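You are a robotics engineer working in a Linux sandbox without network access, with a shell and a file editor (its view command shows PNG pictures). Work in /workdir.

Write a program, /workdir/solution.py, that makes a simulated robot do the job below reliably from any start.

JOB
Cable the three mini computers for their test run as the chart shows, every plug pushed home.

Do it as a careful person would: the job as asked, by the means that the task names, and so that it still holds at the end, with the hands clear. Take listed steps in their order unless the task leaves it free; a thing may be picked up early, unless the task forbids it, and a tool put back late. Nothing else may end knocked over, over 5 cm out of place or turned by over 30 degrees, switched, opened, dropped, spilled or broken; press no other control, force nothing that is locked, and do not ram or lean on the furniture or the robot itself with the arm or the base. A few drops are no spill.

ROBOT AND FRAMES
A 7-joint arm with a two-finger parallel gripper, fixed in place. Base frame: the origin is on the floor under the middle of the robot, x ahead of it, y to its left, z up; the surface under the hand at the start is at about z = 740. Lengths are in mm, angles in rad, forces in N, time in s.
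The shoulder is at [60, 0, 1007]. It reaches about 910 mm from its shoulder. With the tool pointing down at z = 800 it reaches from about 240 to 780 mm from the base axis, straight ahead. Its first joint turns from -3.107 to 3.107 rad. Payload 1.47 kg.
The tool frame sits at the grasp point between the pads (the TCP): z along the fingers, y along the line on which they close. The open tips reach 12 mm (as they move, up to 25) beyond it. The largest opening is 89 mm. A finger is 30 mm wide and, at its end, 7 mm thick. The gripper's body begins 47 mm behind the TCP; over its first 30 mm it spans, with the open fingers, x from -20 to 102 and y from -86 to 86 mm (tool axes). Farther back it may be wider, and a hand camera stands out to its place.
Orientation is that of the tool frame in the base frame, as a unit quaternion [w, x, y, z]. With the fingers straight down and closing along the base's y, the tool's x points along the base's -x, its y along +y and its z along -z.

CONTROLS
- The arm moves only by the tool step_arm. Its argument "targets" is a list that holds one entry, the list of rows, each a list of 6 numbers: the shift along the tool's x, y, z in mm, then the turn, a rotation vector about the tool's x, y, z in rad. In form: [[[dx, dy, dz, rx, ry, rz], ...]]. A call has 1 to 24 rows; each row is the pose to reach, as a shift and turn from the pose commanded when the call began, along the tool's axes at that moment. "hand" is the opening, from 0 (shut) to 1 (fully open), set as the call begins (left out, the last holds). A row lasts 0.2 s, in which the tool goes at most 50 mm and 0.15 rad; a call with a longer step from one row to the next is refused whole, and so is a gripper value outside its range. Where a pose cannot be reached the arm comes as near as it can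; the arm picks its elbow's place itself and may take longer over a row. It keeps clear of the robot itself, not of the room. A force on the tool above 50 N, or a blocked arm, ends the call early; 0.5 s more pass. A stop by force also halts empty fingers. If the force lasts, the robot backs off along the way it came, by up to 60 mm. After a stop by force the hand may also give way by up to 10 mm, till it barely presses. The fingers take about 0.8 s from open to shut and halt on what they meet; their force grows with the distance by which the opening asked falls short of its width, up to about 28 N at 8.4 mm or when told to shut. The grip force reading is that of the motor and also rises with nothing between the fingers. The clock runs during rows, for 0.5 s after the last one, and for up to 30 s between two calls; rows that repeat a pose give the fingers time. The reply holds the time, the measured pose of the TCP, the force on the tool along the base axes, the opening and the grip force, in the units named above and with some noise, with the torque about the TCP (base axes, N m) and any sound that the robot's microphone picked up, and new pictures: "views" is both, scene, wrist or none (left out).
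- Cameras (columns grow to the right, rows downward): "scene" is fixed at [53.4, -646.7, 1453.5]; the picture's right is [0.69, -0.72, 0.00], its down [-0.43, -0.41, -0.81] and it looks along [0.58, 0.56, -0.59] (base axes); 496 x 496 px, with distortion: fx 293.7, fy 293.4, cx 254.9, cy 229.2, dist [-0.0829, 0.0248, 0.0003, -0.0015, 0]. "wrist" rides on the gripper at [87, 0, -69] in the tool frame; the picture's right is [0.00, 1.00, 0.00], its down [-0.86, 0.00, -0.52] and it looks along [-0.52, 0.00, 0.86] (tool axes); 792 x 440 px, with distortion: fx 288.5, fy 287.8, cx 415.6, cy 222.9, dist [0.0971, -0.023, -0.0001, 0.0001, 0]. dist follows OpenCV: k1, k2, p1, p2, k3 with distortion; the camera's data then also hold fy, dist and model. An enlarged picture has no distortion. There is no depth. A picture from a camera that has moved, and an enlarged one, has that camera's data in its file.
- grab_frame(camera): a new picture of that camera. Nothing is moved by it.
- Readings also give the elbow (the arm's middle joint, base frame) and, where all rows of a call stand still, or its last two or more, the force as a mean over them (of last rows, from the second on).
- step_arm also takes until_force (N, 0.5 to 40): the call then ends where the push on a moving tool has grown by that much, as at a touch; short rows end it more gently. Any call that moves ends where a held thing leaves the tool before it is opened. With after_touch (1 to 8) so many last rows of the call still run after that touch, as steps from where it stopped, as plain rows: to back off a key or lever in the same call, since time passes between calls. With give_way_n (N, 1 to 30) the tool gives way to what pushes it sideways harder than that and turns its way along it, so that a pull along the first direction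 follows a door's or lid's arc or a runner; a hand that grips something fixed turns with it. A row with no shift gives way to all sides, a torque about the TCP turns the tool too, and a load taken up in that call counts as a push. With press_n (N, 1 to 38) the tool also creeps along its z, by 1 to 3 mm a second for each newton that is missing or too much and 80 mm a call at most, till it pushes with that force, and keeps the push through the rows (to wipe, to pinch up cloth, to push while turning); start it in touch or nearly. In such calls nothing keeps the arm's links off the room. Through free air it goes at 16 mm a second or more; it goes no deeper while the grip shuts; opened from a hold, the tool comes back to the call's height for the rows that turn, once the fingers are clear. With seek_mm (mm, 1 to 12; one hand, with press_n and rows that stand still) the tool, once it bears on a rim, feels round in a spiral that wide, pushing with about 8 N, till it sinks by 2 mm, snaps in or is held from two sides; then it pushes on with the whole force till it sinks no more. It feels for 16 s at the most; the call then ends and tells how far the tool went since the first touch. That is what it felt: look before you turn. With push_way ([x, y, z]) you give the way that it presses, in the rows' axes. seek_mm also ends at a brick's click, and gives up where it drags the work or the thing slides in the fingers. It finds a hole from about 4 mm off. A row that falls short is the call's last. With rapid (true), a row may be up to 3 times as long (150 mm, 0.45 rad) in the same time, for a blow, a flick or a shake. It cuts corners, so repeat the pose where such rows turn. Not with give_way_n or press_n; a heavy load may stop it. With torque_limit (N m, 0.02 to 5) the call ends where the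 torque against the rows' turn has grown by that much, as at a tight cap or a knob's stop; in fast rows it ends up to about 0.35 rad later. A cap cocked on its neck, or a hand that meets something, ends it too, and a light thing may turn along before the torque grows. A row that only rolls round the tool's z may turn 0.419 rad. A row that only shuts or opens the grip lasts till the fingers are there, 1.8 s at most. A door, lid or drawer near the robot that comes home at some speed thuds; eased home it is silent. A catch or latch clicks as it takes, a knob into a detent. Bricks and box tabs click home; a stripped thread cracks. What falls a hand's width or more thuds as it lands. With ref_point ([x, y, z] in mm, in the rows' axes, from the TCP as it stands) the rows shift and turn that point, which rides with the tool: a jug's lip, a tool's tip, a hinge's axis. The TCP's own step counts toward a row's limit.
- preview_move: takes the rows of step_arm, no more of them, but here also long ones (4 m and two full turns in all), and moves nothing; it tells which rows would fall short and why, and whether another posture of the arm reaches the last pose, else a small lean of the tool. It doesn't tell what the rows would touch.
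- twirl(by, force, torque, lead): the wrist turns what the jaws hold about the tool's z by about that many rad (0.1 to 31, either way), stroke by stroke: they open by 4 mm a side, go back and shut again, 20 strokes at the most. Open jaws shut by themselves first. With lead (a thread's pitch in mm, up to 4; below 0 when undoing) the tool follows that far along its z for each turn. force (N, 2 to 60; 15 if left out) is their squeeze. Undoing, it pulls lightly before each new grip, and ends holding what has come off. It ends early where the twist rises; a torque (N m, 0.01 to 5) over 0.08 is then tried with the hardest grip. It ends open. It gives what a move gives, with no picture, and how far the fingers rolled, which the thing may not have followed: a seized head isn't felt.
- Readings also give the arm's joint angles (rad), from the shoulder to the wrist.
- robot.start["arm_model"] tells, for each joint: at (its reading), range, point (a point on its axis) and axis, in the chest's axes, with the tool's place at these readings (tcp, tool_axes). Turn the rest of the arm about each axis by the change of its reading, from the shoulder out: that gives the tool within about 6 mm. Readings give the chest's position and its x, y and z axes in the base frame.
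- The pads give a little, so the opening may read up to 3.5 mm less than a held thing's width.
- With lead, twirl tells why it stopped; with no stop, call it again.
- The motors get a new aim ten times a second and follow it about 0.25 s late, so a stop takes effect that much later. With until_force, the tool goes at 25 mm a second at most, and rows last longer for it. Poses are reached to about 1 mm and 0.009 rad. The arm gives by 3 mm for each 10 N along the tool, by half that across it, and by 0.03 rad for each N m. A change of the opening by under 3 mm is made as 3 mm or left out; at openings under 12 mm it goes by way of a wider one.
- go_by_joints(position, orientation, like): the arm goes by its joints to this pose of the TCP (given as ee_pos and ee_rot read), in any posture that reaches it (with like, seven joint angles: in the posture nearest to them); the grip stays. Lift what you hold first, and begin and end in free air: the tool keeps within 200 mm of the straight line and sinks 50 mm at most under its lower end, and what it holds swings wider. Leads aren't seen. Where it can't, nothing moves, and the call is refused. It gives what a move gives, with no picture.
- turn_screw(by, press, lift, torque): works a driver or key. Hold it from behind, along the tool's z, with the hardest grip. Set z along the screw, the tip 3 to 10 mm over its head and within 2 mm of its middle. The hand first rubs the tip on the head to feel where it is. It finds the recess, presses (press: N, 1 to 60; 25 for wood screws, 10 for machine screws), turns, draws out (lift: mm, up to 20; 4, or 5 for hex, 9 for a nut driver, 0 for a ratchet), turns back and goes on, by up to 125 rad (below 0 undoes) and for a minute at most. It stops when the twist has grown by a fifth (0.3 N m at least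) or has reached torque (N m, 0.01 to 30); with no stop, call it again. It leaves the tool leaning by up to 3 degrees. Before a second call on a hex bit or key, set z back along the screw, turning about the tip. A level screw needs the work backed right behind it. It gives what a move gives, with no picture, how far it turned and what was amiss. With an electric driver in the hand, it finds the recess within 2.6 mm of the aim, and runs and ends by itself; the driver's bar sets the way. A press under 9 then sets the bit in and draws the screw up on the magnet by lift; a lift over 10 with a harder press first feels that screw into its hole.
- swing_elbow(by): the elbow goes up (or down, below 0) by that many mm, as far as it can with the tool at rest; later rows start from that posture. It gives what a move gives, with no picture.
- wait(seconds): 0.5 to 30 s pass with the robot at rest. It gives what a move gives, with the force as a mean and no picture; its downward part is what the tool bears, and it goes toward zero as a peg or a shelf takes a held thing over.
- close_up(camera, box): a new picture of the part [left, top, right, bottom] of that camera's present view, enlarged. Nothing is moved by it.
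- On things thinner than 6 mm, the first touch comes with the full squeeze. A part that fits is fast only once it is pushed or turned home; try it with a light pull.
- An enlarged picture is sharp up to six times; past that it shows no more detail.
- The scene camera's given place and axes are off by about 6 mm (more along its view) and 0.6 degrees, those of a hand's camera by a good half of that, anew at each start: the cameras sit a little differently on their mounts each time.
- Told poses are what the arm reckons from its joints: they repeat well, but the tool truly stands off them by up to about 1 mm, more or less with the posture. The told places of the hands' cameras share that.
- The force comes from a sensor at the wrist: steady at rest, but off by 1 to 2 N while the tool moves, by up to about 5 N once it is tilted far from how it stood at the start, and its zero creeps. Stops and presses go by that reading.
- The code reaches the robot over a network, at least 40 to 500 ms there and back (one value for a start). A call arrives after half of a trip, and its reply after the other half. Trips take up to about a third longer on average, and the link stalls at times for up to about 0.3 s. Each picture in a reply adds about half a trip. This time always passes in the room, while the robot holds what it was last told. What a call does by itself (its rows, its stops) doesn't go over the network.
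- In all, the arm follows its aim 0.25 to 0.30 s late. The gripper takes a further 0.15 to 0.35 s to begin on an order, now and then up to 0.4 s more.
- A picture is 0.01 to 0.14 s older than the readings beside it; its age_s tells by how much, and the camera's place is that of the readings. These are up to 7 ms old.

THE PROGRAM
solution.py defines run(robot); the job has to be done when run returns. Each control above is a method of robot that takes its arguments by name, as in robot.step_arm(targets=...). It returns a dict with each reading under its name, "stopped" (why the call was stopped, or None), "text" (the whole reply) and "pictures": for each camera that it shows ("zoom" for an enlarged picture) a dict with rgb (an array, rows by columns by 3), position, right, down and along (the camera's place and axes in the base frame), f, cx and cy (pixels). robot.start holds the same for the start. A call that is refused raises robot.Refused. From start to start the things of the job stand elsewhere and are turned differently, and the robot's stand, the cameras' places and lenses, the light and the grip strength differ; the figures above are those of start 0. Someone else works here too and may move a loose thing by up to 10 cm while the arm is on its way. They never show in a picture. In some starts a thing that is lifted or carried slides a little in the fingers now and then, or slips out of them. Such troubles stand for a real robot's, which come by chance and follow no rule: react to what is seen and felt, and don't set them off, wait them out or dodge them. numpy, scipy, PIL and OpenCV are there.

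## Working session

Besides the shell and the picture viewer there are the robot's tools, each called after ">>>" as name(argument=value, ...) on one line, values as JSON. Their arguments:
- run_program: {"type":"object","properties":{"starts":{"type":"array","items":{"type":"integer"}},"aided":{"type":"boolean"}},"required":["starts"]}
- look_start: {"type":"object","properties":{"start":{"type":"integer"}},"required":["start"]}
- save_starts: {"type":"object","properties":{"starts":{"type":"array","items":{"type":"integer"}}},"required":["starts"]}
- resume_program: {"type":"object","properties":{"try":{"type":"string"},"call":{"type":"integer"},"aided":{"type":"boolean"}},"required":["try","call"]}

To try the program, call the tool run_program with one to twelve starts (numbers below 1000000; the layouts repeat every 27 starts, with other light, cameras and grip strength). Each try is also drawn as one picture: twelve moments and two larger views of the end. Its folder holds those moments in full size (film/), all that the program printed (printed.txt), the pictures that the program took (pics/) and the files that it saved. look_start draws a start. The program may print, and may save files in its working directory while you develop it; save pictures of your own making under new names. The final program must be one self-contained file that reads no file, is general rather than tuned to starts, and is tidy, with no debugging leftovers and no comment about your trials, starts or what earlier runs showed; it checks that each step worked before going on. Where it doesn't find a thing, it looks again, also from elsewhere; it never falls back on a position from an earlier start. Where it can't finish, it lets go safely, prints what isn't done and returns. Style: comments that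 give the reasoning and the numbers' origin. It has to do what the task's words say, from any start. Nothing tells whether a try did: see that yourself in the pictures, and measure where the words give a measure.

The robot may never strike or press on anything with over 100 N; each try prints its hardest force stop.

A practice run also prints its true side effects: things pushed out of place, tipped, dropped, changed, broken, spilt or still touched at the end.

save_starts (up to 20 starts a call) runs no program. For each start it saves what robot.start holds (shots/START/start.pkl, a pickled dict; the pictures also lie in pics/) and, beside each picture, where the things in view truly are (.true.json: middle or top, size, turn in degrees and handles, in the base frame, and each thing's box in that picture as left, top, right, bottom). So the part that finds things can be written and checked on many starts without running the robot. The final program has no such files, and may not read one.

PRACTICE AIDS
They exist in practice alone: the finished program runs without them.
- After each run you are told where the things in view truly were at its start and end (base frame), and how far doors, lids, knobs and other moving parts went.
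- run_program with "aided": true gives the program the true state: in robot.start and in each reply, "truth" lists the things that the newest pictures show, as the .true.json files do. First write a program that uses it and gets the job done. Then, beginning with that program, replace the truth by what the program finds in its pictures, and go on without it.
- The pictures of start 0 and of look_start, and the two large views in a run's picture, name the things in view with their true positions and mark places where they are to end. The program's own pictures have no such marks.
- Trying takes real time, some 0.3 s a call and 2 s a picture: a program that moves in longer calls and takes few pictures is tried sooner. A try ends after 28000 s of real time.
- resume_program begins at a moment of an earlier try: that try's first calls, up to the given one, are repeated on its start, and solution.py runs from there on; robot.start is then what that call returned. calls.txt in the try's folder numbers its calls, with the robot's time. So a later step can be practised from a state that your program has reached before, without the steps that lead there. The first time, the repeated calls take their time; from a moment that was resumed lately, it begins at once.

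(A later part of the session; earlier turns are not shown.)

```bash
cd /workdir/my && sed -n 330,602p src/g_job.py; cat debug.py; cat build.sh; cat ed.py
```

```text
        arm = self.arm
        tcp, tool = grasp.pose(thing, self.rail.bench)
        over = tcp - tool[:, 2] * (15 if grasp.entry.any() else 16)     # the tips just above a plug
        arm.grip(grasp.opening(thing))
        if not arm.move(over + grasp.entry, tool, guard=TOUCH):
            return False
        if not arm.settle(over, tool, TOUCH, min(0.6 * min(grasp.gaps), 1.3)):
            return False
        arm.move(tcp, tool, stride=3, guard=4)
        # Resting on a cord the tips still have the upper half of a plug between them.
        if not arm.is_at(tcp, tool, 2.5 if grasp.shallow else 5.5):
            return False
        arm.grip(0)
        return True

    def take(self, thing, grasp):
        """Grasp it and bring it back under where the fingers came down."""
        arm = self.arm
        if self.close_on(thing, grasp) and self.holds(thing):
            centre = (thing.centre - arm.tcp) @ arm.tool * (1, 0, 1)
            held = Held(thing, centre, np.arcsin(arm.tool[:, 2] @ heading(thing.yaw)) - thing.pitch)
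            if not grasp.entry.any() or (arm.move(arm.tcp + (0, 0, 6), guard=TOUCH)
                                         and arm.move(arm.tcp + grasp.entry, guard=TOUCH)):
                return held
        self.withdraw(grasp.opening(thing))
        return None

    def pick(self, option, scene, wary):
        """Lift the plug, if a last look shows it still there."""
        arm, plug = self.arm, option.plug
        arm.take_side(option.side)
        view = self.hover(plug, option.grasp)
        if plug.likeness([view]) < (0.5 * plug.score - 0.1 if wary else -0.3):
            return None
        held = self.take(plug.fit(scene.views + [view], self.rail.bench), option.grasp)
        if held:
            arm.move(arm.tcp + (0, 0, self.rail.bench + CARRY - plug.centre[2]), guard=TOUCH)
        return held

    def put_down(self, held, centre, yaw):
        """Lay the plug on the bench there, or where the cord lets it go."""
        arm, plug = self.arm, held.plug
        if arm.opening > CORD_RADIUS:
            tcp, tool = pose_for(held, np.r_[centre[:2], self.rail.bench + plug.half[2]], yaw)
            arm.move(np.r_[tcp[:2], max(arm.tcp[2], tcp[2] + 60)], tool, guard=TOUCH)
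            arm.move(np.r_[arm.tcp[:2], tcp[2] + 10], guard=4)
            arm.move(np.r_[arm.tcp[:2], tcp[2] + 0.5], stride=3, guard=4)
        plug.centre = np.r_[(arm.tcp + arm.tool @ held.centre)[:2], self.rail.bench + plug.half[2]]
        self.withdraw(2 * plug.half[1] + 10)

    def feed(self, way, rest, limit):
        """Push on, each time 9 N harder than the plug resists, up to the limit.  True once it has snapped home."""
        arm = self.arm
        for _ in range(14):
            force = (rest - arm.force) @ way
            if "snap" in arm.heard or force > limit - 3 or arm.opening < 3:
                break
            arm.push(way * min(force + 9, limit), rest)
        return "snap" in arm.heard

    def push_home(self, way, rest):
        """The snap comes a millimetre before the plug is flush, so one more push follows it."""
        arm = self.arm
        if self.feed(way, rest, 41):       # plugs take up to about 35 N
            arm.push(way * np.clip((rest - arm.force) @ way + 8, 20, 36), rest)
        return "snap" in arm.heard

    def is_caught(self, rest):
        """Is the nose in a socket?  Then the hand cannot step aside."""
        arm = self.arm
        aside = arm.tool[:, 1] * 7
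        arm.push(aside, rest)
        caught = (rest - arm.force) @ unit(aside) > 3.5
        arm.ease(rest)
        return caught

    def enter(self, mouth, tool, way, rest):
        """Bring the nose into the socket; mouth is the TCP's place when it meets the face."""
        arm = self.arm
        arm.move(mouth + way * 8, tool, stride=1.5, guard=3.5)
        touch = (arm.tcp - mouth) @ way
        # A nose that has found its socket slides on under a light push; on the rim it stands.
        if self.feed(way, rest, 16) or (arm.tcp - mouth) @ way > max(touch, 0) + 3 or self.is_caught(rest):
            return True
        arm.move(mouth + way * (touch - 1.5), tool, stride=2)
        arm.stay(9, press_n=12, push_way=(way @ arm.tool).tolist(), seek_mm=7)
        return "snap" in arm.heard or self.is_caught(rest)

    def insert(self, held, name):
        """Carry the plug to the socket and push it in.  False: it is still in the hand, or lost."""
        arm, home = self.arm, self.home(name, held.plug.colour)
        tcp, tool = pose_for(held, home.centre + AXIS, home.yaw)
        way = home.axes[:, 0]
        mouth = tcp - way * home.kind.nose
        front = mouth - way * 10      # room for a plug that has slid forward in the fingers
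        above = front + (0, 0, CARRY - SOCKET_HEIGHT)
        if not (self.holds_squarely(home) and arm.move(above, tool, guard=TOUCH) and self.holds_squarely(home)):
            return False
        if arm.move(front, tool, guard=TOUCH) and arm.settle(front, tool, TOUCH, 0.7) and self.holds_squarely(home):
            rest = arm.force
            arm.heard.discard("snap")
            inside = self.enter(mouth, tool, way, rest)
            snapped = inside and self.push_home(way, rest)
            arm.ease(rest)
            if (snapped or (inside and self.is_caught(rest))
                    or not arm.move(arm.tcp - way * ((arm.tcp - front) @ way), stride=2, guard=6)):
                self.plugged[name] = home
                if not snapped:       # it is in the socket, but the grip could not take it home
                    self.doubtful.add(name)
                return True
        arm.move(above, guard=TOUCH)
        return False

    def press_again(self, name):
        """Push a seated plug from behind, with the fingers astride its boot.  How far they get tells if it is home."""
        arm, plug = self.arm, self.plugged[name]
        side = max((arm.side, -arm.side), key=lambda side: len(self.tilts([plug], side)))
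        tilt = min(self.tilts([plug], side), default=TILTS[-1])
        way, tool = plug.axes[:, 0], tool_frame(plug.yaw, tilt)
        # The fingertips' front corners meet the body's rear face a little under its axis.
        flush = plug.centre + AXIS - (0, 0, 3) - way * BODY / 2 - tool @ (-FINGER, 0, TIP)
        behind = flush - way * (plug.kind.nose + 3)
        arm.take_side(side, anew=True)
        arm.move(behind + (0, 0, 50), tool, opening=28)
        if arm.move(behind, tool, stride=10, guard=TOUCH) and arm.settle(behind, tool, TOUCH, 0.7):
            arm.grip(9)       # the boot is 8.5 mm thick, the narrowest body 12
            rest = arm.force
            arm.heard.discard("snap")
            met = not arm.move(flush + way * 5, tool, stride=1.5, guard=3.5)
            seated = met and (self.push_home(way, rest) or abs((arm.tcp - flush) @ way) < 3)
            arm.ease(rest)
            if not seated:
                self.unplug(name, Held(plug, (plug.centre - flush) @ tool, tilt))
                return
        self.withdraw(20)

    def unplug(self, name, held):
        """A plug that won't go home is drawn out by its boot and laid down, to start afresh."""
        arm, plug = self.arm, held.plug
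        link = next(link for link in CHART if name in link)
        if link not in self.open_links():
            ends = self.plugged[link.left], self.plugged[link.right]
            self.leads.append(Lead(link.colour, ends, np.array([end.tail for end in ends])))
        del self.plugged[name]
        plug.socket = None
        self.failures[link] += 1
        arm.grip(0)
        arm.move(arm.tcp - plug.axes[:, 0] * 25, stride=3, guard=25)
        self.put_down(held, plug.centre - plug.axes[:, 0] * 70, plug.yaw)

    def pull_out(self, lead, plug, scene):
        """Draw a plug that the fingers can't get at into the open, by its own cord."""
        arm = self.arm
        path = lead.path[::1 if plug is lead.ends[0] else -1]
        if len(path) < 3:
            path = plug.tail - np.outer(np.arange(0, 45, 5), plug.axes[:, 0])
        path = ndimage.uniform_filter1d(path, 3, axis=0, mode="nearest")
        options = []
        for k in range(4, min(len(path) - 3, 34), 3):
            along = path[k - 3] - path[k + 3]
            cord = Plug(plug.colour, path[k], frame(np.arctan2(along[1], along[0])))
            cord.half = np.array([FINGER, CORD_RADIUS, CORD_RADIUS])
            for side in (arm.side, -arm.side):
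                tilts = self.tilts([cord], side)
                if tilts:
                    grasp = plan_grasp(cord, scene, self.fixed(), (0,), tilts[:1])
                    options.append((grasp.cost + 0.1 * k + 5 * grasp.shallow, cord, grasp, side))
                    break
        if not options:
            return False
        _, cord, grasp, side = min(options, key=lambda option: option[0])
        if grasp.cost > 2 * EASY:
            return False
        steps = np.concatenate([r * heading(cord.yaw + np.pi + np.linspace(-1.2, 1.2, 9)) for r in (40, 60, 80, 105)])
        step = self.free_spot(lead, plug, scene, steps)
        arm.take_side(side)
        self.hover(cord, grasp)
        if self.take(cord, grasp):
            start = arm.tcp
            arm.move(start + (0, 0, 8), guard=TOUCH)
            arm.move(arm.tcp + step, guard=TOUCH)
            plug.centre = plug.centre + (arm.tcp - start) * (1, 1, 0)
            self.withdraw(16)
        return True

    def recover(self, link, scene):
        """A plug that is nowhere to be seen is still on its cord: follow that from the seated end, and pull."""
        for seated in [self.plugged[name] for name in link[1:] if name in self.plugged]:
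            path = scene.trace(seated, [None])[0][1]
            along = path[-1] - path[max(len(path) - 4, 0)]
            lost = Plug(link.colour, path[-1] + unit(along) * (BODY / 2 + BOOT), frame(np.arctan2(along[1], along[0])))
            self.pull_out(Lead(link.colour, (seated, lost), path), lost, scene)

    def advance(self, link, lead):
        """One step toward this link: plug an end in (True), or make that possible."""
        failures = self.failures[link]
        scene, lead = self.survey(link, lead)
        if lead is None:
            self.postponed.add(link)
            scene = self.survey_all()
            if failures % 2:
                self.recover(link, scene)
            return False
        option = self.best_option(link, lead, scene)
        hard = option is None or option.grasp.cost > EASY
        begun = any(plug.socket for plug in lead.ends)
        if hard and not begun and link not in self.postponed and len(self.open_links()) > 1:
            self.postponed.add(link)      # taking the others away may free it
            return False
        # What has failed twice is not tried again on a plug that lies just as it did.
        if (hard and failures % 3 < 2) or (not hard and failures % 3 == 2):
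            plug = option.plug if option else next(plug for plug in lead.ends if not plug.socket)
            if self.pull_out(lead, plug, scene):
                return False
        if option is None or option.grasp.cost > 5 * EASY:
            return False
        plug, origin = option.plug, option.plug.centre.copy()
        held = self.pick(option, scene, wary=failures == 0)
        if held is None:
            return False
        if option.direct and self.insert(held, option.socket):
            self.withdraw(plug.kind.width + 8)
            self.leads = [old for old in self.leads if old is not lead]
            if link in self.open_links():
                ends = tuple(self.plugged[option.socket] if end is plug else end for end in lead.ends)
                self.leads.append(Lead(lead.colour, ends, lead.path))
            return True
        # Lying flat and pointing away from the robot it can be taken anew with the wrist at either end.
        spot = origin + self.free_spot(lead, plug, scene, lattice(*[np.arange(-120, 121, 20)] * 2, (0,)).reshape(-1, 3))
        bearing = np.arctan2(spot[1], spot[0])
        self.put_down(held, spot, bearing if option.direct else bearing - 0.1 * option.side)
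        return False

    def work(self, steps):
        """Go on till all plugs are in and have been seen or felt to be home."""
        inspected = False
        for _ in range(steps):
            if self.doubtful:
                self.press_again(self.doubtful.pop())
            elif "pop" in self.arm.heard or not (self.open_links() or inspected):
                self.arm.heard.discard("pop")
                self.inspect()
                inspected = True
            elif not self.open_links():
                return
            else:
                inspected = False
                link, lead = self.choose()
                if link is None:
                    self.survey_all()
                elif self.advance(link, lead):
                    self.failures[link] = 0
                    self.postponed.clear()
                else:
                    self.failures[link] += 1
                    if self.failures[link] % 4 == 0:     # it may be after the wrong thing
                        self.survey_all()


def run(robot):
    job = Job(robot)
    try:
        if job.prepare():
            job.work(STEPS)
    except robot.Refused as refusal:
        print(f"Stopped, because a move was refused: {refusal}")
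        job.arm.grip(min(job.arm.opening + 10, FULLY_OPEN))
    job.arm.move(np.r_[job.arm.tcp[:2], 950])
    job.arm.move(np.array([380.0, job.arm.tcp[1] / 2, 1000.0]))
    for link in job.open_links():
        print(f"Not done: {link.left} to {link.right}")
    for name in job.doubtful:
        print(f"Not sure to be home: the plug in {name}")


# ================================================================ development only
import pickle, time, traceback
np.set_printoptions(suppress=True, precision=2, linewidth=200)
_PAL = np.array([(90,90,90),(235,235,235),(0,200,230),(40,40,220),(40,170,40),(220,90,30),(0,0,0)], np.uint8)
_NAMES = '? bench yellow red green blue black'.split()
class _Tap:
    def __init__(s, robot):
        s.r = robot; s.start = robot.start; s.Refused = robot.Refused; s.n = 0
        s.f = open('log.pkl', 'wb'); s.t = open('trace.txt', 'w'); s.dump('start', {}, robot.start); s.depth = 0; s.clock = 0
    def dump(s, name, kw, r):
        r = dict(r); r['pictures'] = {k: dict(p, rgb=cv2.imencode('.png', np.ascontiguousarray(p['rgb']), [cv2.IMWRITE_PNG_COMPRESSION, 1])[1]) for k, p in r.get('pictures', {}).items()}
        pickle.dump((name, kw, r), s.f); s.f.flush()
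    def say(s, *a):
        print(*a, file=s.t, flush=True)
    def __getattr__(s, name):
        def call(**kw):
            r = getattr(s.r, name)(**kw); s.n += 1; s.dump(name, kw, r)
            if 'seek_mm' in kw: _event('seek')
            s.snaps = getattr(s, '__dict__').get('snaps', 0) + ('snap' in r.get('text', '').partition('heard')[2][:30])
            if 'pop' in r.get('text', '').partition('heard')[2][:30]: _event('POP')
            if 'ee_pos' in r:
                s.clock = r['clock']
                extra = [l[:70] for l in r['text'].splitlines() if l.startswith(('heard', 'the tool went', 'stops so'))]
                s.say('      #%d %.0fs' % (s.n, r['clock']), name[:4], {k: (round(v, 2) if isinstance(v, float) else v) for k, v in kw.items() if k in ('hand', 'until_force', 'seek_mm', 'press_n')},
                      r['ee_pos'], 'F', r['force'], 'op', r['opening'], 'j', r['joint angles'][0], r['joint angles'][6], 'REACH' * ('out of reach' in r['text']), (r['stopped'] or '')[:60], *extra)
            return r
        return call
def _topview(sc, k=2):
    c = sc.cells; occ = np.zeros(c.shape, bool); occ[tuple(np.rint((sc.obstacles[0] - sc.origin) / sc.CELL).astype(int).T)] = True
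    top = c.shape[2] - 1 - occ[..., ::-1].argmax(-1)
    lab = np.where(occ.any(-1), np.take_along_axis(c, top[..., None], -1)[..., 0], np.where(sc.well_seen, 1, 0))
    im = _PAL[lab].astype(float); h = np.where(occ.any(-1), top, 0)[..., None] / 30.
    im = (im * (1 - h) + h * np.array([255, 0, 255])).astype(np.uint8)
    im = cv2.resize(im[::-1, ::-1], None, fx=k, fy=k, interpolation=cv2.INTER_NEAREST)
    def px(p):
        p = np.asarray(p, float); i = (p[..., :2] - sc.origin[:2]) / sc.CELL[:2]
        return np.stack([(c.shape[1] - 0.5 - i[..., 1]) * k, (c.shape[0] - 0.5 - i[..., 0]) * k], -1).round().astype(np.int32)
    return im, px
def _drawplug(im, px, p, col=(255, 0, 255)):
    c = np.array([(1, 1), (1, -1), (-1, -1), (-1, 1)]) * p.half[:2] @ p.axes[:, :2].T + p.centre
    cv2.polylines(im, [px(c)], True, col, 1); cv2.line(im, tuple(map(int, px(p.centre))), tuple(map(int, px(p.centre + 24 * p.axes[:, 0]))), col, 1)
    cv2.putText(im, '%.2f' % p.score, tuple(map(int, px(p.centre + 32 * p.axes[:, 0]) + [-12, 0])), 0, 0.4, col, 1)
def _show(x):
    if isinstance(x, Plug): return '<%s %s y%.0f p%.0f r%.0f s%.2f %s>' % (_NAMES[x.colour], x.centre.round(1), *np.degrees([x.yaw, x.pitch, x.roll]), x.score, x.socket or '')
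    if isinstance(x, Grasp): return '<grasp c%.1f b%.0f %s t%.2f %s e%s>' % (x.cost, x.back, x.gaps, x.tilt, 'shallow' if x.shallow else '', x.entry[:2].round())
    if isinstance(x, Lead): return 'Lead(%s %s n%d)' % (_show(x.ends[0]), _show(x.ends[1]), len(x.path))
    if isinstance(x, Link): return x.left + '-' + x.right
    if isinstance(x, Scene): return 'scene'
    if isinstance(x, float): return '%.2f' % x
    if isinstance(x, np.ndarray): return str(x.round(1)) if x.size < 10 else 'array'
    if isinstance(x, (tuple, list)): return '(' + ', '.join(map(_show, x)) + ')' if not (x and isinstance(x[0], View)) else '%d views' % len(x)
    return str(x)[:40]
_TAP = None; _EVENTS = []; _IM = [None]
def _hook(cls, name, after=None):
    f = getattr(cls, name)
    def g(self, *a, **k):
        t = time.process_time(); r = f(self, *a, **k)
        _TAP.say('%s%s -> %s [%.1fs]' % (name, _show(a), _show(r), time.process_time() - t))
        if after: after(self, a, r)
        return r
    setattr(cls, name, g)
def _stock(job, a, r):
    sc, found = r; im, px = _topview(sc, 2 if len(a) > 2 else 1.5)
    for lead in found:
        cv2.polylines(im, [px(lead.path)], False, (255, 255, 0), 1)
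        for p in lead.ends: _drawplug(im, px, p)
    name = 'top_%03d.png' % _TAP.n; cv2.putText(im, name[:-4], (4, 14), 0, 0.5, (0, 255, 255), 1); cv2.imwrite(name, im); _IM[0] = im, px, name
def _drawgrasp(job, thing, g):
    im, px, name = _IM[0]; tcp, tool = g.pose(thing, job.rail.bench); w = g.opening(thing) / 2
    for e, col in ((g.entry, (0, 200, 200)), (0, (0, 128, 255))):
        for s in (1, -1):
            cv2.polylines(im, [px(np.array([(15, s * w, TIP), (15, s * (w + 8), TIP), (-15, s * (w + 8), TIP), (-15, s * w, TIP)]) @ tool.T + tcp + e)], True, col, 1)
    cv2.putText(im, _show(g), (4, 30), 0, 0.45, (0, 255, 255), 1); cv2.imwrite(name, im)
def _event(text): _EVENTS.append('%s@%d' % (text, _TAP.n))
_hook(Job, 'take_stock', _stock)
_hook(Job, 'best_option', lambda j, a, r: r and _drawgrasp(j, r.plug, r.grasp))
_hook(Job, 'take', lambda j, a, r: (_drawgrasp(j, *a), r or _event('take-fail')))
_hook(Job, 'pick', lambda j, a, r: r or _event('pick-fail'))
_hook(Job, 'insert', lambda j, a, r: r or _event('insert-fail'))
for _n in ('pull_out', 'put_down', 'survey_all', 'press_again', 'unplug', 'recover'): _hook(Job, _n, lambda j, a, r, n=_n: _event(n))
for _n in ('choose', 'push_home', 'free_spot', 'prepare', 'enter', 'is_caught'): _hook(Job, _n)
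_hook(Job, 'inspect', lambda j, a, r: _TAP.say('doubtful', j.doubtful)); STEPS = 32
_hook(Rail, 'calibrate')
if INHAND:
    _inspect = Job.inspect
    def _inspect2(job):
        first = not hasattr(job, 'once'); job.once = True; _inspect(job)
        if first and not job.open_links(): job.doubtful |= {'MONITOR VIDEO', 'HUB C', 'RED NET', 'GREEN 12V'}
    Job.inspect = _inspect2
    _settle = Arm.settle
    def _settle2(self, *a):
        r = _settle(self, *a)
        if self.reply['finger_force'] > 15: self.note(self.robot.step_arm(targets=[[[0.0] * 6]], views='wrist'))
        return r
    Arm.settle = _settle2
_work = Job.work
def _work2(job, steps):
    _work(job, steps); _event('END snaps=%d' % _TAP.snaps)
    face, green = job.rail.state[:2]; job.turn_to(-200)
    views = [job.look_from(face - dx, green + dy, h).label(job.rail) for dx, dy, h in ((110, 20, 228), (240, -40, 250), (150, -130, 228), (260, -230, 250), (110, -280, 228), (200, -350, 228))]
    sc = Scene(views, job.rail, (face - 300, green - 420), (face + 10, green + 160)); im, px = _topview(sc, 1); out = []
    hubs = [job.home('HUB ' + k, BLACK) for k in 'ABC']
    for c, col in (('RED', (0, 0, 255)), ('GREEN', (0, 200, 0)), ('BLUE', (255, 100, 0))):
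        r = sc.trace(job.home(c + ' 12V', BLACK), hubs); k = int(np.argmin([x[0] for x in r])); out.append('%s%.0f' % ('ABC'[k], r[k][0]))
        if r[k][1] is not None: cv2.polylines(im, [px(r[k][1])], False, col, 1)
    cv2.imwrite('final.png', im); _EVENTS.append('black:' + ','.join(out))
Job.work = _work2
_run = run
def run(robot):
    global _TAP
    _TAP = _Tap(robot); _EVENTS.clear()
    try: _run(_TAP)
    except Exception:
        _TAP.say(traceback.format_exc()); print(traceback.format_exc()[-900:])
    print('calls', _TAP.n, 'clock', _TAP.clock, *_EVENTS)
#!/bin/bash
# build.sh [dev]: concatenates the sources into solution.py
cd /workdir/my
python3 - "$@" <<'P'
import glob,sys
s='\n\n'.join(open(f).read().rstrip('\n')+'\n' for f in sorted(glob.glob('src/*.py')))
if len(sys.argv)>1: s+='\nINHAND = %s\n'%('inhand' in sys.argv)+open('debug.py').read()
open('/workdir/solution.py','w').write(s); print(len(s.splitlines()),'lines')
P
def sub(f,a,b,n=1):
    s=open(f).read(); assert s.count(a)>=1,(f,a); assert n!=1 or s.count(a)==1,(f,a,s.count(a)); open(f,'w').write(s.replace(a,b))
def between(f,a,b,new):
    s=open(f).read(); i=s.index(a); j=s.index(b,i) if b else len(s); open(f,'w').write(s[:i]+new+s[j:])
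A,B,R,D,E,F,G=['/workdir/my/src/%s.py'%n for n in 'a_head b_view c_rail d_scene e_arm f_grasp g_job'.split()]
```

```bash
cd /workdir/my && cat tr.py; ls /workdir; ls /workdir/*012* 2>/dev/null | head; find /workdir -maxdepth 2 -name "012*"
```

```text
import sys,re
# tr.py run a b [all]: trace lines between calls a and b; survey moves are left out
d,a,b=sys.argv[1],int(sys.argv[2]),int(sys.argv[3]); n=0; mode=sys.argv[4] if len(sys.argv)>4 else ''
import glob
d=glob.glob('/workdir/runs/'+d+'*')[0]
for l in open(d+'/trace.txt'):
    m=re.match(r'\s+#(\d+)',l)
    if m: n=int(m[1])
    if not a<=n<=b: continue
    if m and (mode=='top' or ("'hand': 1.0" in l and mode!='all')): continue
    if l.startswith(('pick(','choose')) and mode!='all': continue
    l=l.rstrip().replace("np.float64","").replace("the force on the tool changed by as much a","FORCE").replace("stopped in row","@").replace("until_force","u").replace("'","").replace("the tool went since the first touch","went").replace('      #','#').replace(' step','')
    if l.startswith('best_option'): l='option '+l[l.index('scene) ->')+9:]
    l=re.sub(r'^(insert|put_down)\(\(<[^>]*>, ',r'\1(',l); l=re.sub(r'\) -> \(<[^>]*>, ',') -> (',l) if l.startswith('take(') else l
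    l=re.sub(r"stops so far.*","",l)
    print(re.sub(r' \[\d+\.\ds\]$','',l)[:250])
my
pics
runs
shots
solution.py
start0
/workdir/runs/012_start33
/workdir/runs/012_start28
```

```bash
cd /workdir/my && grep -n "press_again\|unplug" /workdir/runs/012_start28/trace.txt | cut -c1-200 | head -20; python3 tr.py 012_start28 520 600 | head -120
```

```text
692:unplug(HUB C, (<black [ 604.2 -237.   746. ] y0 p0 r0 s0.90 >, [-29.1  -0.   24.1], 0.08)) -> None [0.0s]
693:press_again(HUB C) -> None [0.1s]
716:press_again(MONITOR VIDEO) -> None [0.1s]
749:unplug(GREEN 12V, (<black [609.3  22.8 746. ] y0 p0 r0 s0.90 >, [-29.1  -0.   24.1], 0.08)) -> None [0.0s]
750:press_again(GREEN 12V) -> None [0.1s]
777:unplug(RED NET, (<red [596.3 220.2 746.5] y0 p0 r0 s0.90 >, [-29.1  -0.   24.1], 0.08)) -> None [0.0s]
778:press_again(RED NET) -> None [0.1s]
#520 1179s {u: 25} [571.6, -236.8, 813.6] F [15.0, -0.6, -3.8] op 4.0 j -0.253 2.606   
#521 1180s {u: 5.0} [573.0, -236.2, 813.9] F [6.3, -0.7, -3.8] op 4.0 j -0.25 2.601  @ 1: FORCE 
#522 1182s {u: 4} [573.6, -238.0, 804.6] F [-2.7, 0.9, 2.8] op 4.0 j -0.251 2.59  @ 1: FORCE 
#523 1184s {u: 4} [573.6, -237.3, 803.6] F [-1.6, 0.6, 3.1] op 4.0 j -0.25 2.588  @ 3: FORCE 
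#524 1185s {hand: (0.25)} [573.3, -237.3, 802.8] F [-0.6, -0.3, 0.6] op 22.1 j -0.25 2.588   
#525 1187s {u: 5.0} [567.8, -237.1, 844.1] F [-0.8, 0.0, 0.6] op 22.1 j -0.234 2.601   
put_down([-29.1  -0.   24.1], 0.08), [ 545.5 -236.8  787. ], 0.00) -> None
unplug(HUB C, (<black [ 604.2 -237.   746. ] y0 p0 r0 s0.90 >, [-29.1  -0.   24.1], 0.08)) -> None
press_again(HUB C) -> None
#527 1190s {} [568.4, -236.7, 898.8] F [-1.2, -0.2, 1.2] op 88.8 j -0.218 2.625   
#529 1200s go_b {} [380.4, 79.6, 1000.4] F [-0.8, 0.1, 0.6] op 88.8 j 0.157 -2.934   
#530 1204s {hand: 0.31} [572.6, 423.7, 857.7] F [-0.6, -0.2, 0.5] op 27.9 j 0.518 -2.295   
#531 1207s {u: 5.0} [572.2, 425.1, 807.2] F [-0.1, -0.4, 1.1] op 27.9 j 0.52 -2.272   
#532 1208s {u: 5.0} [572.4, 424.8, 806.4] F [-0.1, 0.1, 1.2] op 27.9 j 0.52 -2.272   
#533 1209s {u: 5.0} [572.3, 423.5, 807.6] F [-0.9, -0.3, 1.2] op 27.9 j 0.518 -2.265   
#534 1210s {u: 5.0} [572.9, 424.5, 807.3] F [-1.4, -0.6, 0.7] op 27.9 j 0.52 -2.267   
#535 1211s {hand: 0.1} [573.0, 424.1, 807.7] F [-1.2, -0.8, 0.8] op 8.4 j 0.52 -2.271   
#536 1214s {u: 3.5} [585.0, 424.5, 808.3] F [-1.8, 0.2, 1.2] op 8.4 j 0.518 -2.288  @ 11: the force on the tool changed by as much  
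#537 1216s {} [585.3, 424.3, 809.2] F [-9.3, -0.1, 0.7] op 8.4 j 0.513 -2.304   
#538 1217s {} [585.8, 424.4, 809.6] F [-16.8, -0.3, 1.5] op 8.4 j 0.511 -2.314   
#539 1219s {} [586.3, 424.2, 810.2] F [-24.2, 0.0, -0.3] op 8.4 j 0.508 -2.327   
#540 1221s {} [586.6, 424.1, 810.4] F [-32.0, 0.4, 0.3] op 8.4 j 0.504 -2.337   
#541 1222s {} [586.8, 424.1, 810.7] F [-40.4, 0.5, 0.7] op 8.4 j 0.503 -2.347   
push_home([1. 0. 0.], [-1.2 -0.8  0.8]) -> False
#542 1226s {} [585.4, 425.1, 809.3] F [-8.5, -5.3, 3.7] op 8.8 j 0.518 -2.288   
#543 1228s {} [585.2, 425.0, 809.2] F [-3.4, -2.7, 1.6] op 8.4 j 0.517 -2.285   
#544 1229s {} [585.0, 424.9, 809.2] F [0.0, -1.4, 0.8] op 8.4 j 0.517 -2.285   
#545 1230s {hand: 0.22} [584.0, 425.6, 809.1] F [-1.0, -0.5, 0.8] op 19.5 j 0.517 -2.281   
#546 1232s {u: 5.0} [578.1, 424.9, 844.6] F [-0.9, 0.0, 0.8] op 19.5 j 0.511 -2.283   
press_again(MONITOR VIDEO) -> None
#548 1235s {} [578.8, 425.2, 900.2] F [-0.4, -0.4, 0.9] op 88.8 j 0.51 -2.306   
#550 1239s go_b {} [380.6, 79.9, 999.9] F [-0.5, -0.2, 0.2] op 88.8 j 0.173 -2.929   
#551 1242s {hand: 0.31} [573.4, 21.0, 859.3] F [-0.6, -0.6, 0.8] op 27.5 j -0.093 -3.06   
#552 1245s {u: 5.0} [572.7, 21.3, 808.8] F [-0.7, 0.0, 0.8] op 27.5 j -0.091 -3.037   
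#553 1246s {u: 5.0} [572.6, 21.0, 809.1] F [-1.1, -0.5, 0.9] op 27.5 j -0.098 -3.054   
#554 1247s {u: 5.0} [572.7, 21.2, 808.4] F [-0.9, -0.3, 1.0] op 27.5 j -0.091 -3.044   
#555 1248s {hand: 0.1} [572.8, 20.9, 808.8] F [-1.2, -1.3, 1.4] op 9.7 j -0.091 -3.042   
#556 1250s {u: 3.5} [580.1, 21.6, 808.4] F [-2.3, -0.5, 1.8] op 9.2 j -0.091 -3.04  @ 7: FORCE 
#557 1252s {} [583.9, 21.3, 811.4] F [-2.6, -0.3, 0.4] op 9.2 j -0.091 -3.04   
#558 1253s {} [584.4, 21.3, 811.9] F [-10.8, -1.8, 2.1] op 9.7 j -0.089 -3.033   
#559 1255s {} [585.5, 20.9, 813.9] F [-17.3, -1.4, 3.4] op 9.7 j -0.091 -3.039   
#560 1256s {} [586.0, 20.8, 814.3] F [-25.2, -1.2, 2.0] op 9.7 j -0.091 -3.042   
#561 1258s {} [586.5, 20.7, 814.4] F [-30.5, -1.8, -1.0] op 9.7 j -0.091 -3.042   
#562 1259s {} [586.7, 20.7, 814.5] F [-34.6, -1.6, 1.5] op 9.7 j -0.093 -3.042   
#563 1260s {} [586.9, 20.6, 814.6] F [-37.0, -0.3, 4.0] op 9.7 j -0.094 -3.046   
#564 1262s {} [587.1, 20.6, 814.9] F [-36.0, -1.8, 2.6] op 9.7 j -0.093 -3.044   
#565 1264s {} [587.0, 20.6, 815.1] F [-2.5, -0.5, 0.2] op 9.2 j -0.096 -3.044  @ 3: the arm was blocked (hand on something out 
#566 1265s {} [587.2, 20.7, 815.1] F [-10.5, -0.5, 3.3] op 9.2 j -0.096 -3.044   
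#567 1267s {} [587.7, 21.0, 815.8] F [-19.3, -1.4, 1.1] op 9.2 j -0.096 -3.042   
#568 1268s {} [588.0, 21.0, 815.9] F [-23.6, -1.3, -0.6] op 9.2 j -0.096 -3.044   
#569 1270s {} [588.4, 20.8, 815.8] F [-32.9, -2.3, 2.1] op 9.2 j -0.094 -3.044   
#570 1271s {} [588.7, 20.8, 816.0] F [-36.1, -1.5, 2.3] op 9.2 j -0.096 -3.046   
push_home([1. 0. 0.], [-1.2 -1.3  1.4]) -> False
#571 1274s {} [587.3, 20.8, 815.5] F [-14.2, -0.1, 3.1] op 9.2 j -0.101 -3.042   
#572 1276s {} [586.9, 21.7, 814.9] F [-1.9, -1.0, 1.2] op 9.7 j -0.101 -3.037   
#573 1277s {hand: 0.0} [586.6, 22.0, 814.9] F [-2.5, -0.4, 1.0] op 0.0 j -0.099 -3.037   
#574 1278s {u: 25} [580.1, 22.3, 815.0] F [-0.8, 0.1, 0.5] op 0.0 j -0.103 -3.037  @ 3: the held thing left the tool; the commande 
#575 1280s {hand: (0.25)} [580.2, 22.3, 814.9] F [-0.9, 0.3, 0.3] op 22.1 j -0.103 -3.037   
#576 1282s {u: 5.0} [574.0, 22.6, 844.4] F [-0.7, -0.1, 0.9] op 22.1 j -0.112 -3.047   
put_down([-29.1  -0.   24.1], 0.08), [545.2  21.4 787. ], 0.00) -> None
unplug(GREEN 12V, (<black [609.3  22.8 746. ] y0 p0 r0 s0.90 >, [-29.1  -0.   24.1], 0.08)) -> None
press_again(GREEN 12V) -> None
#578 1284s {} [573.1, 22.5, 899.2] F [-0.9, 0.0, 0.1] op 88.8 j -0.122 -3.063   
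#580 1291s go_b {} [379.4, 80.0, 1000.6] F [-0.7, 0.1, 1.0] op 88.8 j 0.147 -2.934   
#581 1294s {hand: 0.31} [570.7, 220.8, 859.0] F [-0.7, 0.0, 0.4] op 27.5 j 0.241 -2.627   
#582 1296s {u: 5.0} [569.2, 219.7, 808.7] F [-0.9, 0.4, 0.5] op 27.5 j 0.244 -2.601   
#583 1298s {hand: 0.1} [569.2, 219.7, 808.8] F [-0.9, 0.8, 0.6] op 9.7 j 0.244 -2.601   
#584 1301s {u: 3.5} [584.9, 220.4, 808.1] F [-1.3, 0.3, 0.8] op 9.7 j 0.243 -2.609  @ 13: the force on the tool changed by as much  
#585 1302s {} [585.6, 219.8, 808.6] F [-8.2, 0.5, -0.1] op 9.7 j 0.237 -2.621   
#586 1304s {} [586.0, 219.8, 808.9] F [-15.4, 0.7, 0.2] op 9.7 j 0.234 -2.628   
#587 1306s {} [586.1, 219.9, 809.6] F [-23.3, 1.0, 0.9] op 9.7 j 0.229 -2.639   
#588 1307s {} [586.5, 219.9, 810.0] F [-32.2, 1.3, 1.2] op 9.7 j 0.225 -2.649   
#589 1309s {} [586.8, 220.1, 810.0] F [-35.9, 2.3, -0.9] op 9.7 j 0.222 -2.655   
#590 1310s {} [586.9, 220.2, 810.1] F [-38.2, 1.9, 1.4] op 9.7 j 0.222 -2.656   
#591 1312s {} [587.0, 220.2, 810.2] F [-37.2, 2.7, 0.4] op 9.7 j 0.222 -2.658   
#592 1313s {} [587.1, 220.2, 810.2] F [-38.4, 2.0, 1.6] op 9.7 j 0.222 -2.658   
#593 1314s {} [587.2, 220.2, 810.3] F [-39.1, 2.3, 2.5] op 9.7 j 0.222 -2.66   
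push_home([1. 0. 0.], [-0.9  0.8  0.6]) -> False
#594 1317s {} [586.3, 220.5, 809.5] F [-21.0, -5.5, -2.1] op 9.7 j 0.234 -2.62   
#595 1319s {} [585.1, 220.2, 808.6] F [-7.2, -1.6, 3.5] op 9.7 j 0.234 -2.606   
#596 1321s {} [584.9, 220.1, 808.5] F [-1.6, -0.2, 0.5] op 9.7 j 0.232 -2.604   
#597 1322s {hand: 0.0} [584.9, 220.4, 808.5] F [-2.6, 1.0, 1.0] op 8.4 j 0.23 -2.609   
#598 1324s {u: 25} [565.5, 219.8, 809.5] F [0.7, -0.3, 1.8] op 0.0 j 0.234 -2.588  @ 8: the held thing left the tool; the commande 
#599 1326s {hand: (0.28)} [565.5, 219.8, 809.6] F [-0.6, 0.1, 0.7] op 24.8 j 0.232 -2.588   
#600 1328s {u: 5.0} [559.3, 219.4, 844.3] F [-0.7, -0.2, 0.4] op 24.8 j 0.22 -2.604   
```

```bash
cd /workdir/my && python3 tr.py 012_start28 498 520 | head -40; grep -n "press_again" /workdir/runs/012_start33/trace.txt | head -3; python3 tr.py 012_start28 415 460 top | cut -c1-220
```

```text
#498 1143s {u: 5.0} [572.3, -237.5, 807.3] F [-0.7, -0.1, 0.8] op 27.9 j -0.286 2.581
#499 1144s {u: 5.0} [572.6, -237.3, 807.7] F [-0.6, -0.1, 0.7] op 27.9 j -0.286 2.581
#500 1145s {u: 5.0} [573.0, -236.7, 808.7] F [-1.2, 0.3, 0.5] op 27.9 j -0.291 2.573
#501 1146s {hand: 0.1} [573.6, -237.6, 808.7] F [-1.0, 0.5, 0.5] op 8.0 j -0.293 2.573
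#502 1149s {u: 3.5} [585.0, -236.5, 807.7] F [-1.9, 0.1, 0.3] op 8.4 j -0.284 2.585  @ 10: the force on the tool changed by as much
#503 1150s {} [585.3, -236.3, 807.9] F [-8.6, -0.1, 0.9] op 8.4 j -0.276 2.597
#504 1152s {} [585.8, -236.4, 808.6] F [-16.4, 0.2, -0.2] op 8.4 j -0.272 2.608
#505 1154s {} [586.2, -236.4, 809.0] F [-23.6, 1.0, 1.0] op 8.4 j -0.269 2.616
#506 1155s {} [586.5, -236.2, 809.3] F [-31.7, 0.2, 0.4] op 8.4 j -0.264 2.627
#507 1157s {} [586.7, -236.1, 809.5] F [-35.4, -1.8, -1.3] op 8.4 j -0.258 2.635
#508 1158s {} [586.8, -236.2, 809.6] F [-37.8, -0.7, 1.4] op 8.4 j -0.258 2.635
#509 1160s {} [586.9, -236.2, 809.6] F [-38.7, -1.6, 2.0] op 8.4 j -0.258 2.639
#510 1161s {} [587.0, -236.2, 809.7] F [-38.5, -0.7, 1.9] op 8.4 j -0.258 2.639
#511 1163s {} [586.9, -236.2, 809.8] F [-2.3, 0.3, 1.7] op 8.4 j -0.255 2.641  @ 3: the arm was blocked (hand on something out 
#512 1164s {} [587.2, -236.2, 809.9] F [-11.5, 0.5, 1.4] op 8.4 j -0.253 2.644   
#513 1166s {} [587.4, -236.0, 810.3] F [-19.2, -0.3, 0.0] op 8.4 j -0.25 2.653   
#514 1167s {} [587.7, -236.0, 810.5] F [-26.9, -0.2, -0.7] op 8.4 j -0.246 2.66   
#515 1169s {} [587.9, -236.0, 810.6] F [-32.4, -0.1, 0.6] op 8.4 j -0.244 2.663   
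#516 1170s {} [588.2, -236.1, 810.6] F [-37.1, -0.8, 0.7] op 8.4 j -0.243 2.67   
push_home([1. 0. 0.], [-1.   0.5  0.5]) -> False
#517 1174s {} [587.3, -236.6, 810.2] F [-12.7, 3.5, 2.9] op 8.4 j -0.251 2.635   
#518 1175s {} [586.8, -236.7, 810.1] F [-1.5, 2.1, -0.4] op 8.4 j -0.251 2.63   
#519 1177s {hand: 0.0} [586.9, -236.6, 810.1] F [-2.5, 1.8, 0.8] op 8.4 j -0.253 2.628   
#520 1179s {u: 25} [571.6, -236.8, 813.6] F [15.0, -0.6, -3.8] op 4.0 j -0.253 2.606   
640:press_again(HUB C) -> None [0.1s]
661:press_again(RED NET) -> None [0.1s]
681:press_again(MONITOR VIDEO) -> None [0.1s]
take(<black [ 516.  -200.1  742.3] y3 p0 r0 s0.00 >, <grasp c0.3 b0 (5, 5) t0.08  e[0. 0.]>) -> ([ 0.2 -0.  24.4], 0.08)
pull_out(Lead(<black [ 543.6 -255.5  746. ] y-3 p0 r-0 s0.88 > <black [ 615.5 -236.7  787. ] y0 p0 r0 s0.90 HUB C> n78), <black [ 543.6 -255.5  746. ] y-3 p0 r-0 s0.88 >, scene) -> True
take_stock(6 views, (6), -255.49) -> (scene, (Lead(<black [ 586.4 -187.2  746. ] y21 p0 r-0 s0.81 > <black [ 615.5 -236.7  787. ] y0 p0 r0 s0.90 HUB C> n78)))
option  (7.33, <black [ 586.4 -187.2  746. ] y21 p0 r-0 s0.81 >, BLUE 12V, 1, <grasp c6.9 b10 (6, 2) t0.40  e[-25. -25.]>, True)
free_spot(Lead(<black [ 586.4 -187.2  746. ] y21 p0 r-0 s0.81 > <black [ 615.5 -236.7  787. ] y0 p0 r0 s0.90 HUB C> n78), <black [ 586.4 -187.2  746. ] y21 p0 r-0 s0.81 >, scene, array) -> [-67.7 -42.7   0. ]
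take(<black [ 528.  -208.   742.3] y15 p0 r0 s0.00 >, <grasp c0.2 b0 (5, 5) t0.08  e[0. 0.]>) -> ([ 0.  -0.  24.5], 0.08)
pull_out(Lead(<black [ 518.4 -229.6  746. ] y21 p0 r-0 s0.81 > <black [ 615.5 -236.7  787. ] y0 p0 r0 s0.90 HUB C> n78), <black [ 518.4 -229.6  746. ] y21 p0 r-0 s0.81 >, scene) -> True
take_stock(6 views, (6), -229.55) -> (scene, (Lead(<black [ 551.  -160.7  746. ] y42 p0 r-0 s0.80 > <black [ 615.5 -236.7  787. ] y0 p0 r0 s0.90 HUB C> n78)))
option  (2.88, <black [ 551.  -160.7  746. ] y42 p0 r-0 s0.80 >, BLUE 12V, 1, <grasp c2.4 b6 (5, 5) t0.08  e[-35. -35.]>, True)
free_spot(Lead(<black [ 551.  -160.7  746. ] y42 p0 r-0 s0.80 > <black [ 615.5 -236.7  787. ] y0 p0 r0 s0.90 HUB C> n78), <black [ 551.  -160.7  746. ] y42 p0 r-0 s0.80 >, scene, array) -> [-64.4 -47.5   0. ]
take(<black [ 503.3 -200.4  742.3] y36 p0 r0 s0.00 >, <grasp c0.2 b0 (5, 5) t0.08  e[0. 0.]>) -> ([ 0.4  0.  24.7], 0.08)
pull_out(Lead(<black [ 486.1 -208.2  746. ] y42 p0 r-0 s0.80 > <black [ 615.5 -236.7  787. ] y0 p0 r0 s0.90 HUB C> n78), <black [ 486.1 -208.2  746. ] y42 p0 r-0 s0.80 >, scene) -> True
take_stock(6 views, (6), -208.19) -> (scene, (Lead(<black [ 496.6 -154.1  746. ] y67 p0 r0 s0.81 > <black [ 615.5 -236.7  787. ] y0 p0 r0 s0.90 HUB C> n79)))
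option  (1.89, <black [ 496.6 -154.1  746. ] y67 p0 r0 s0.81 >, BLUE 12V, 1, <grasp c1.2 b10 (5, 5) t0.40  e[0. 0.]>, True)
```

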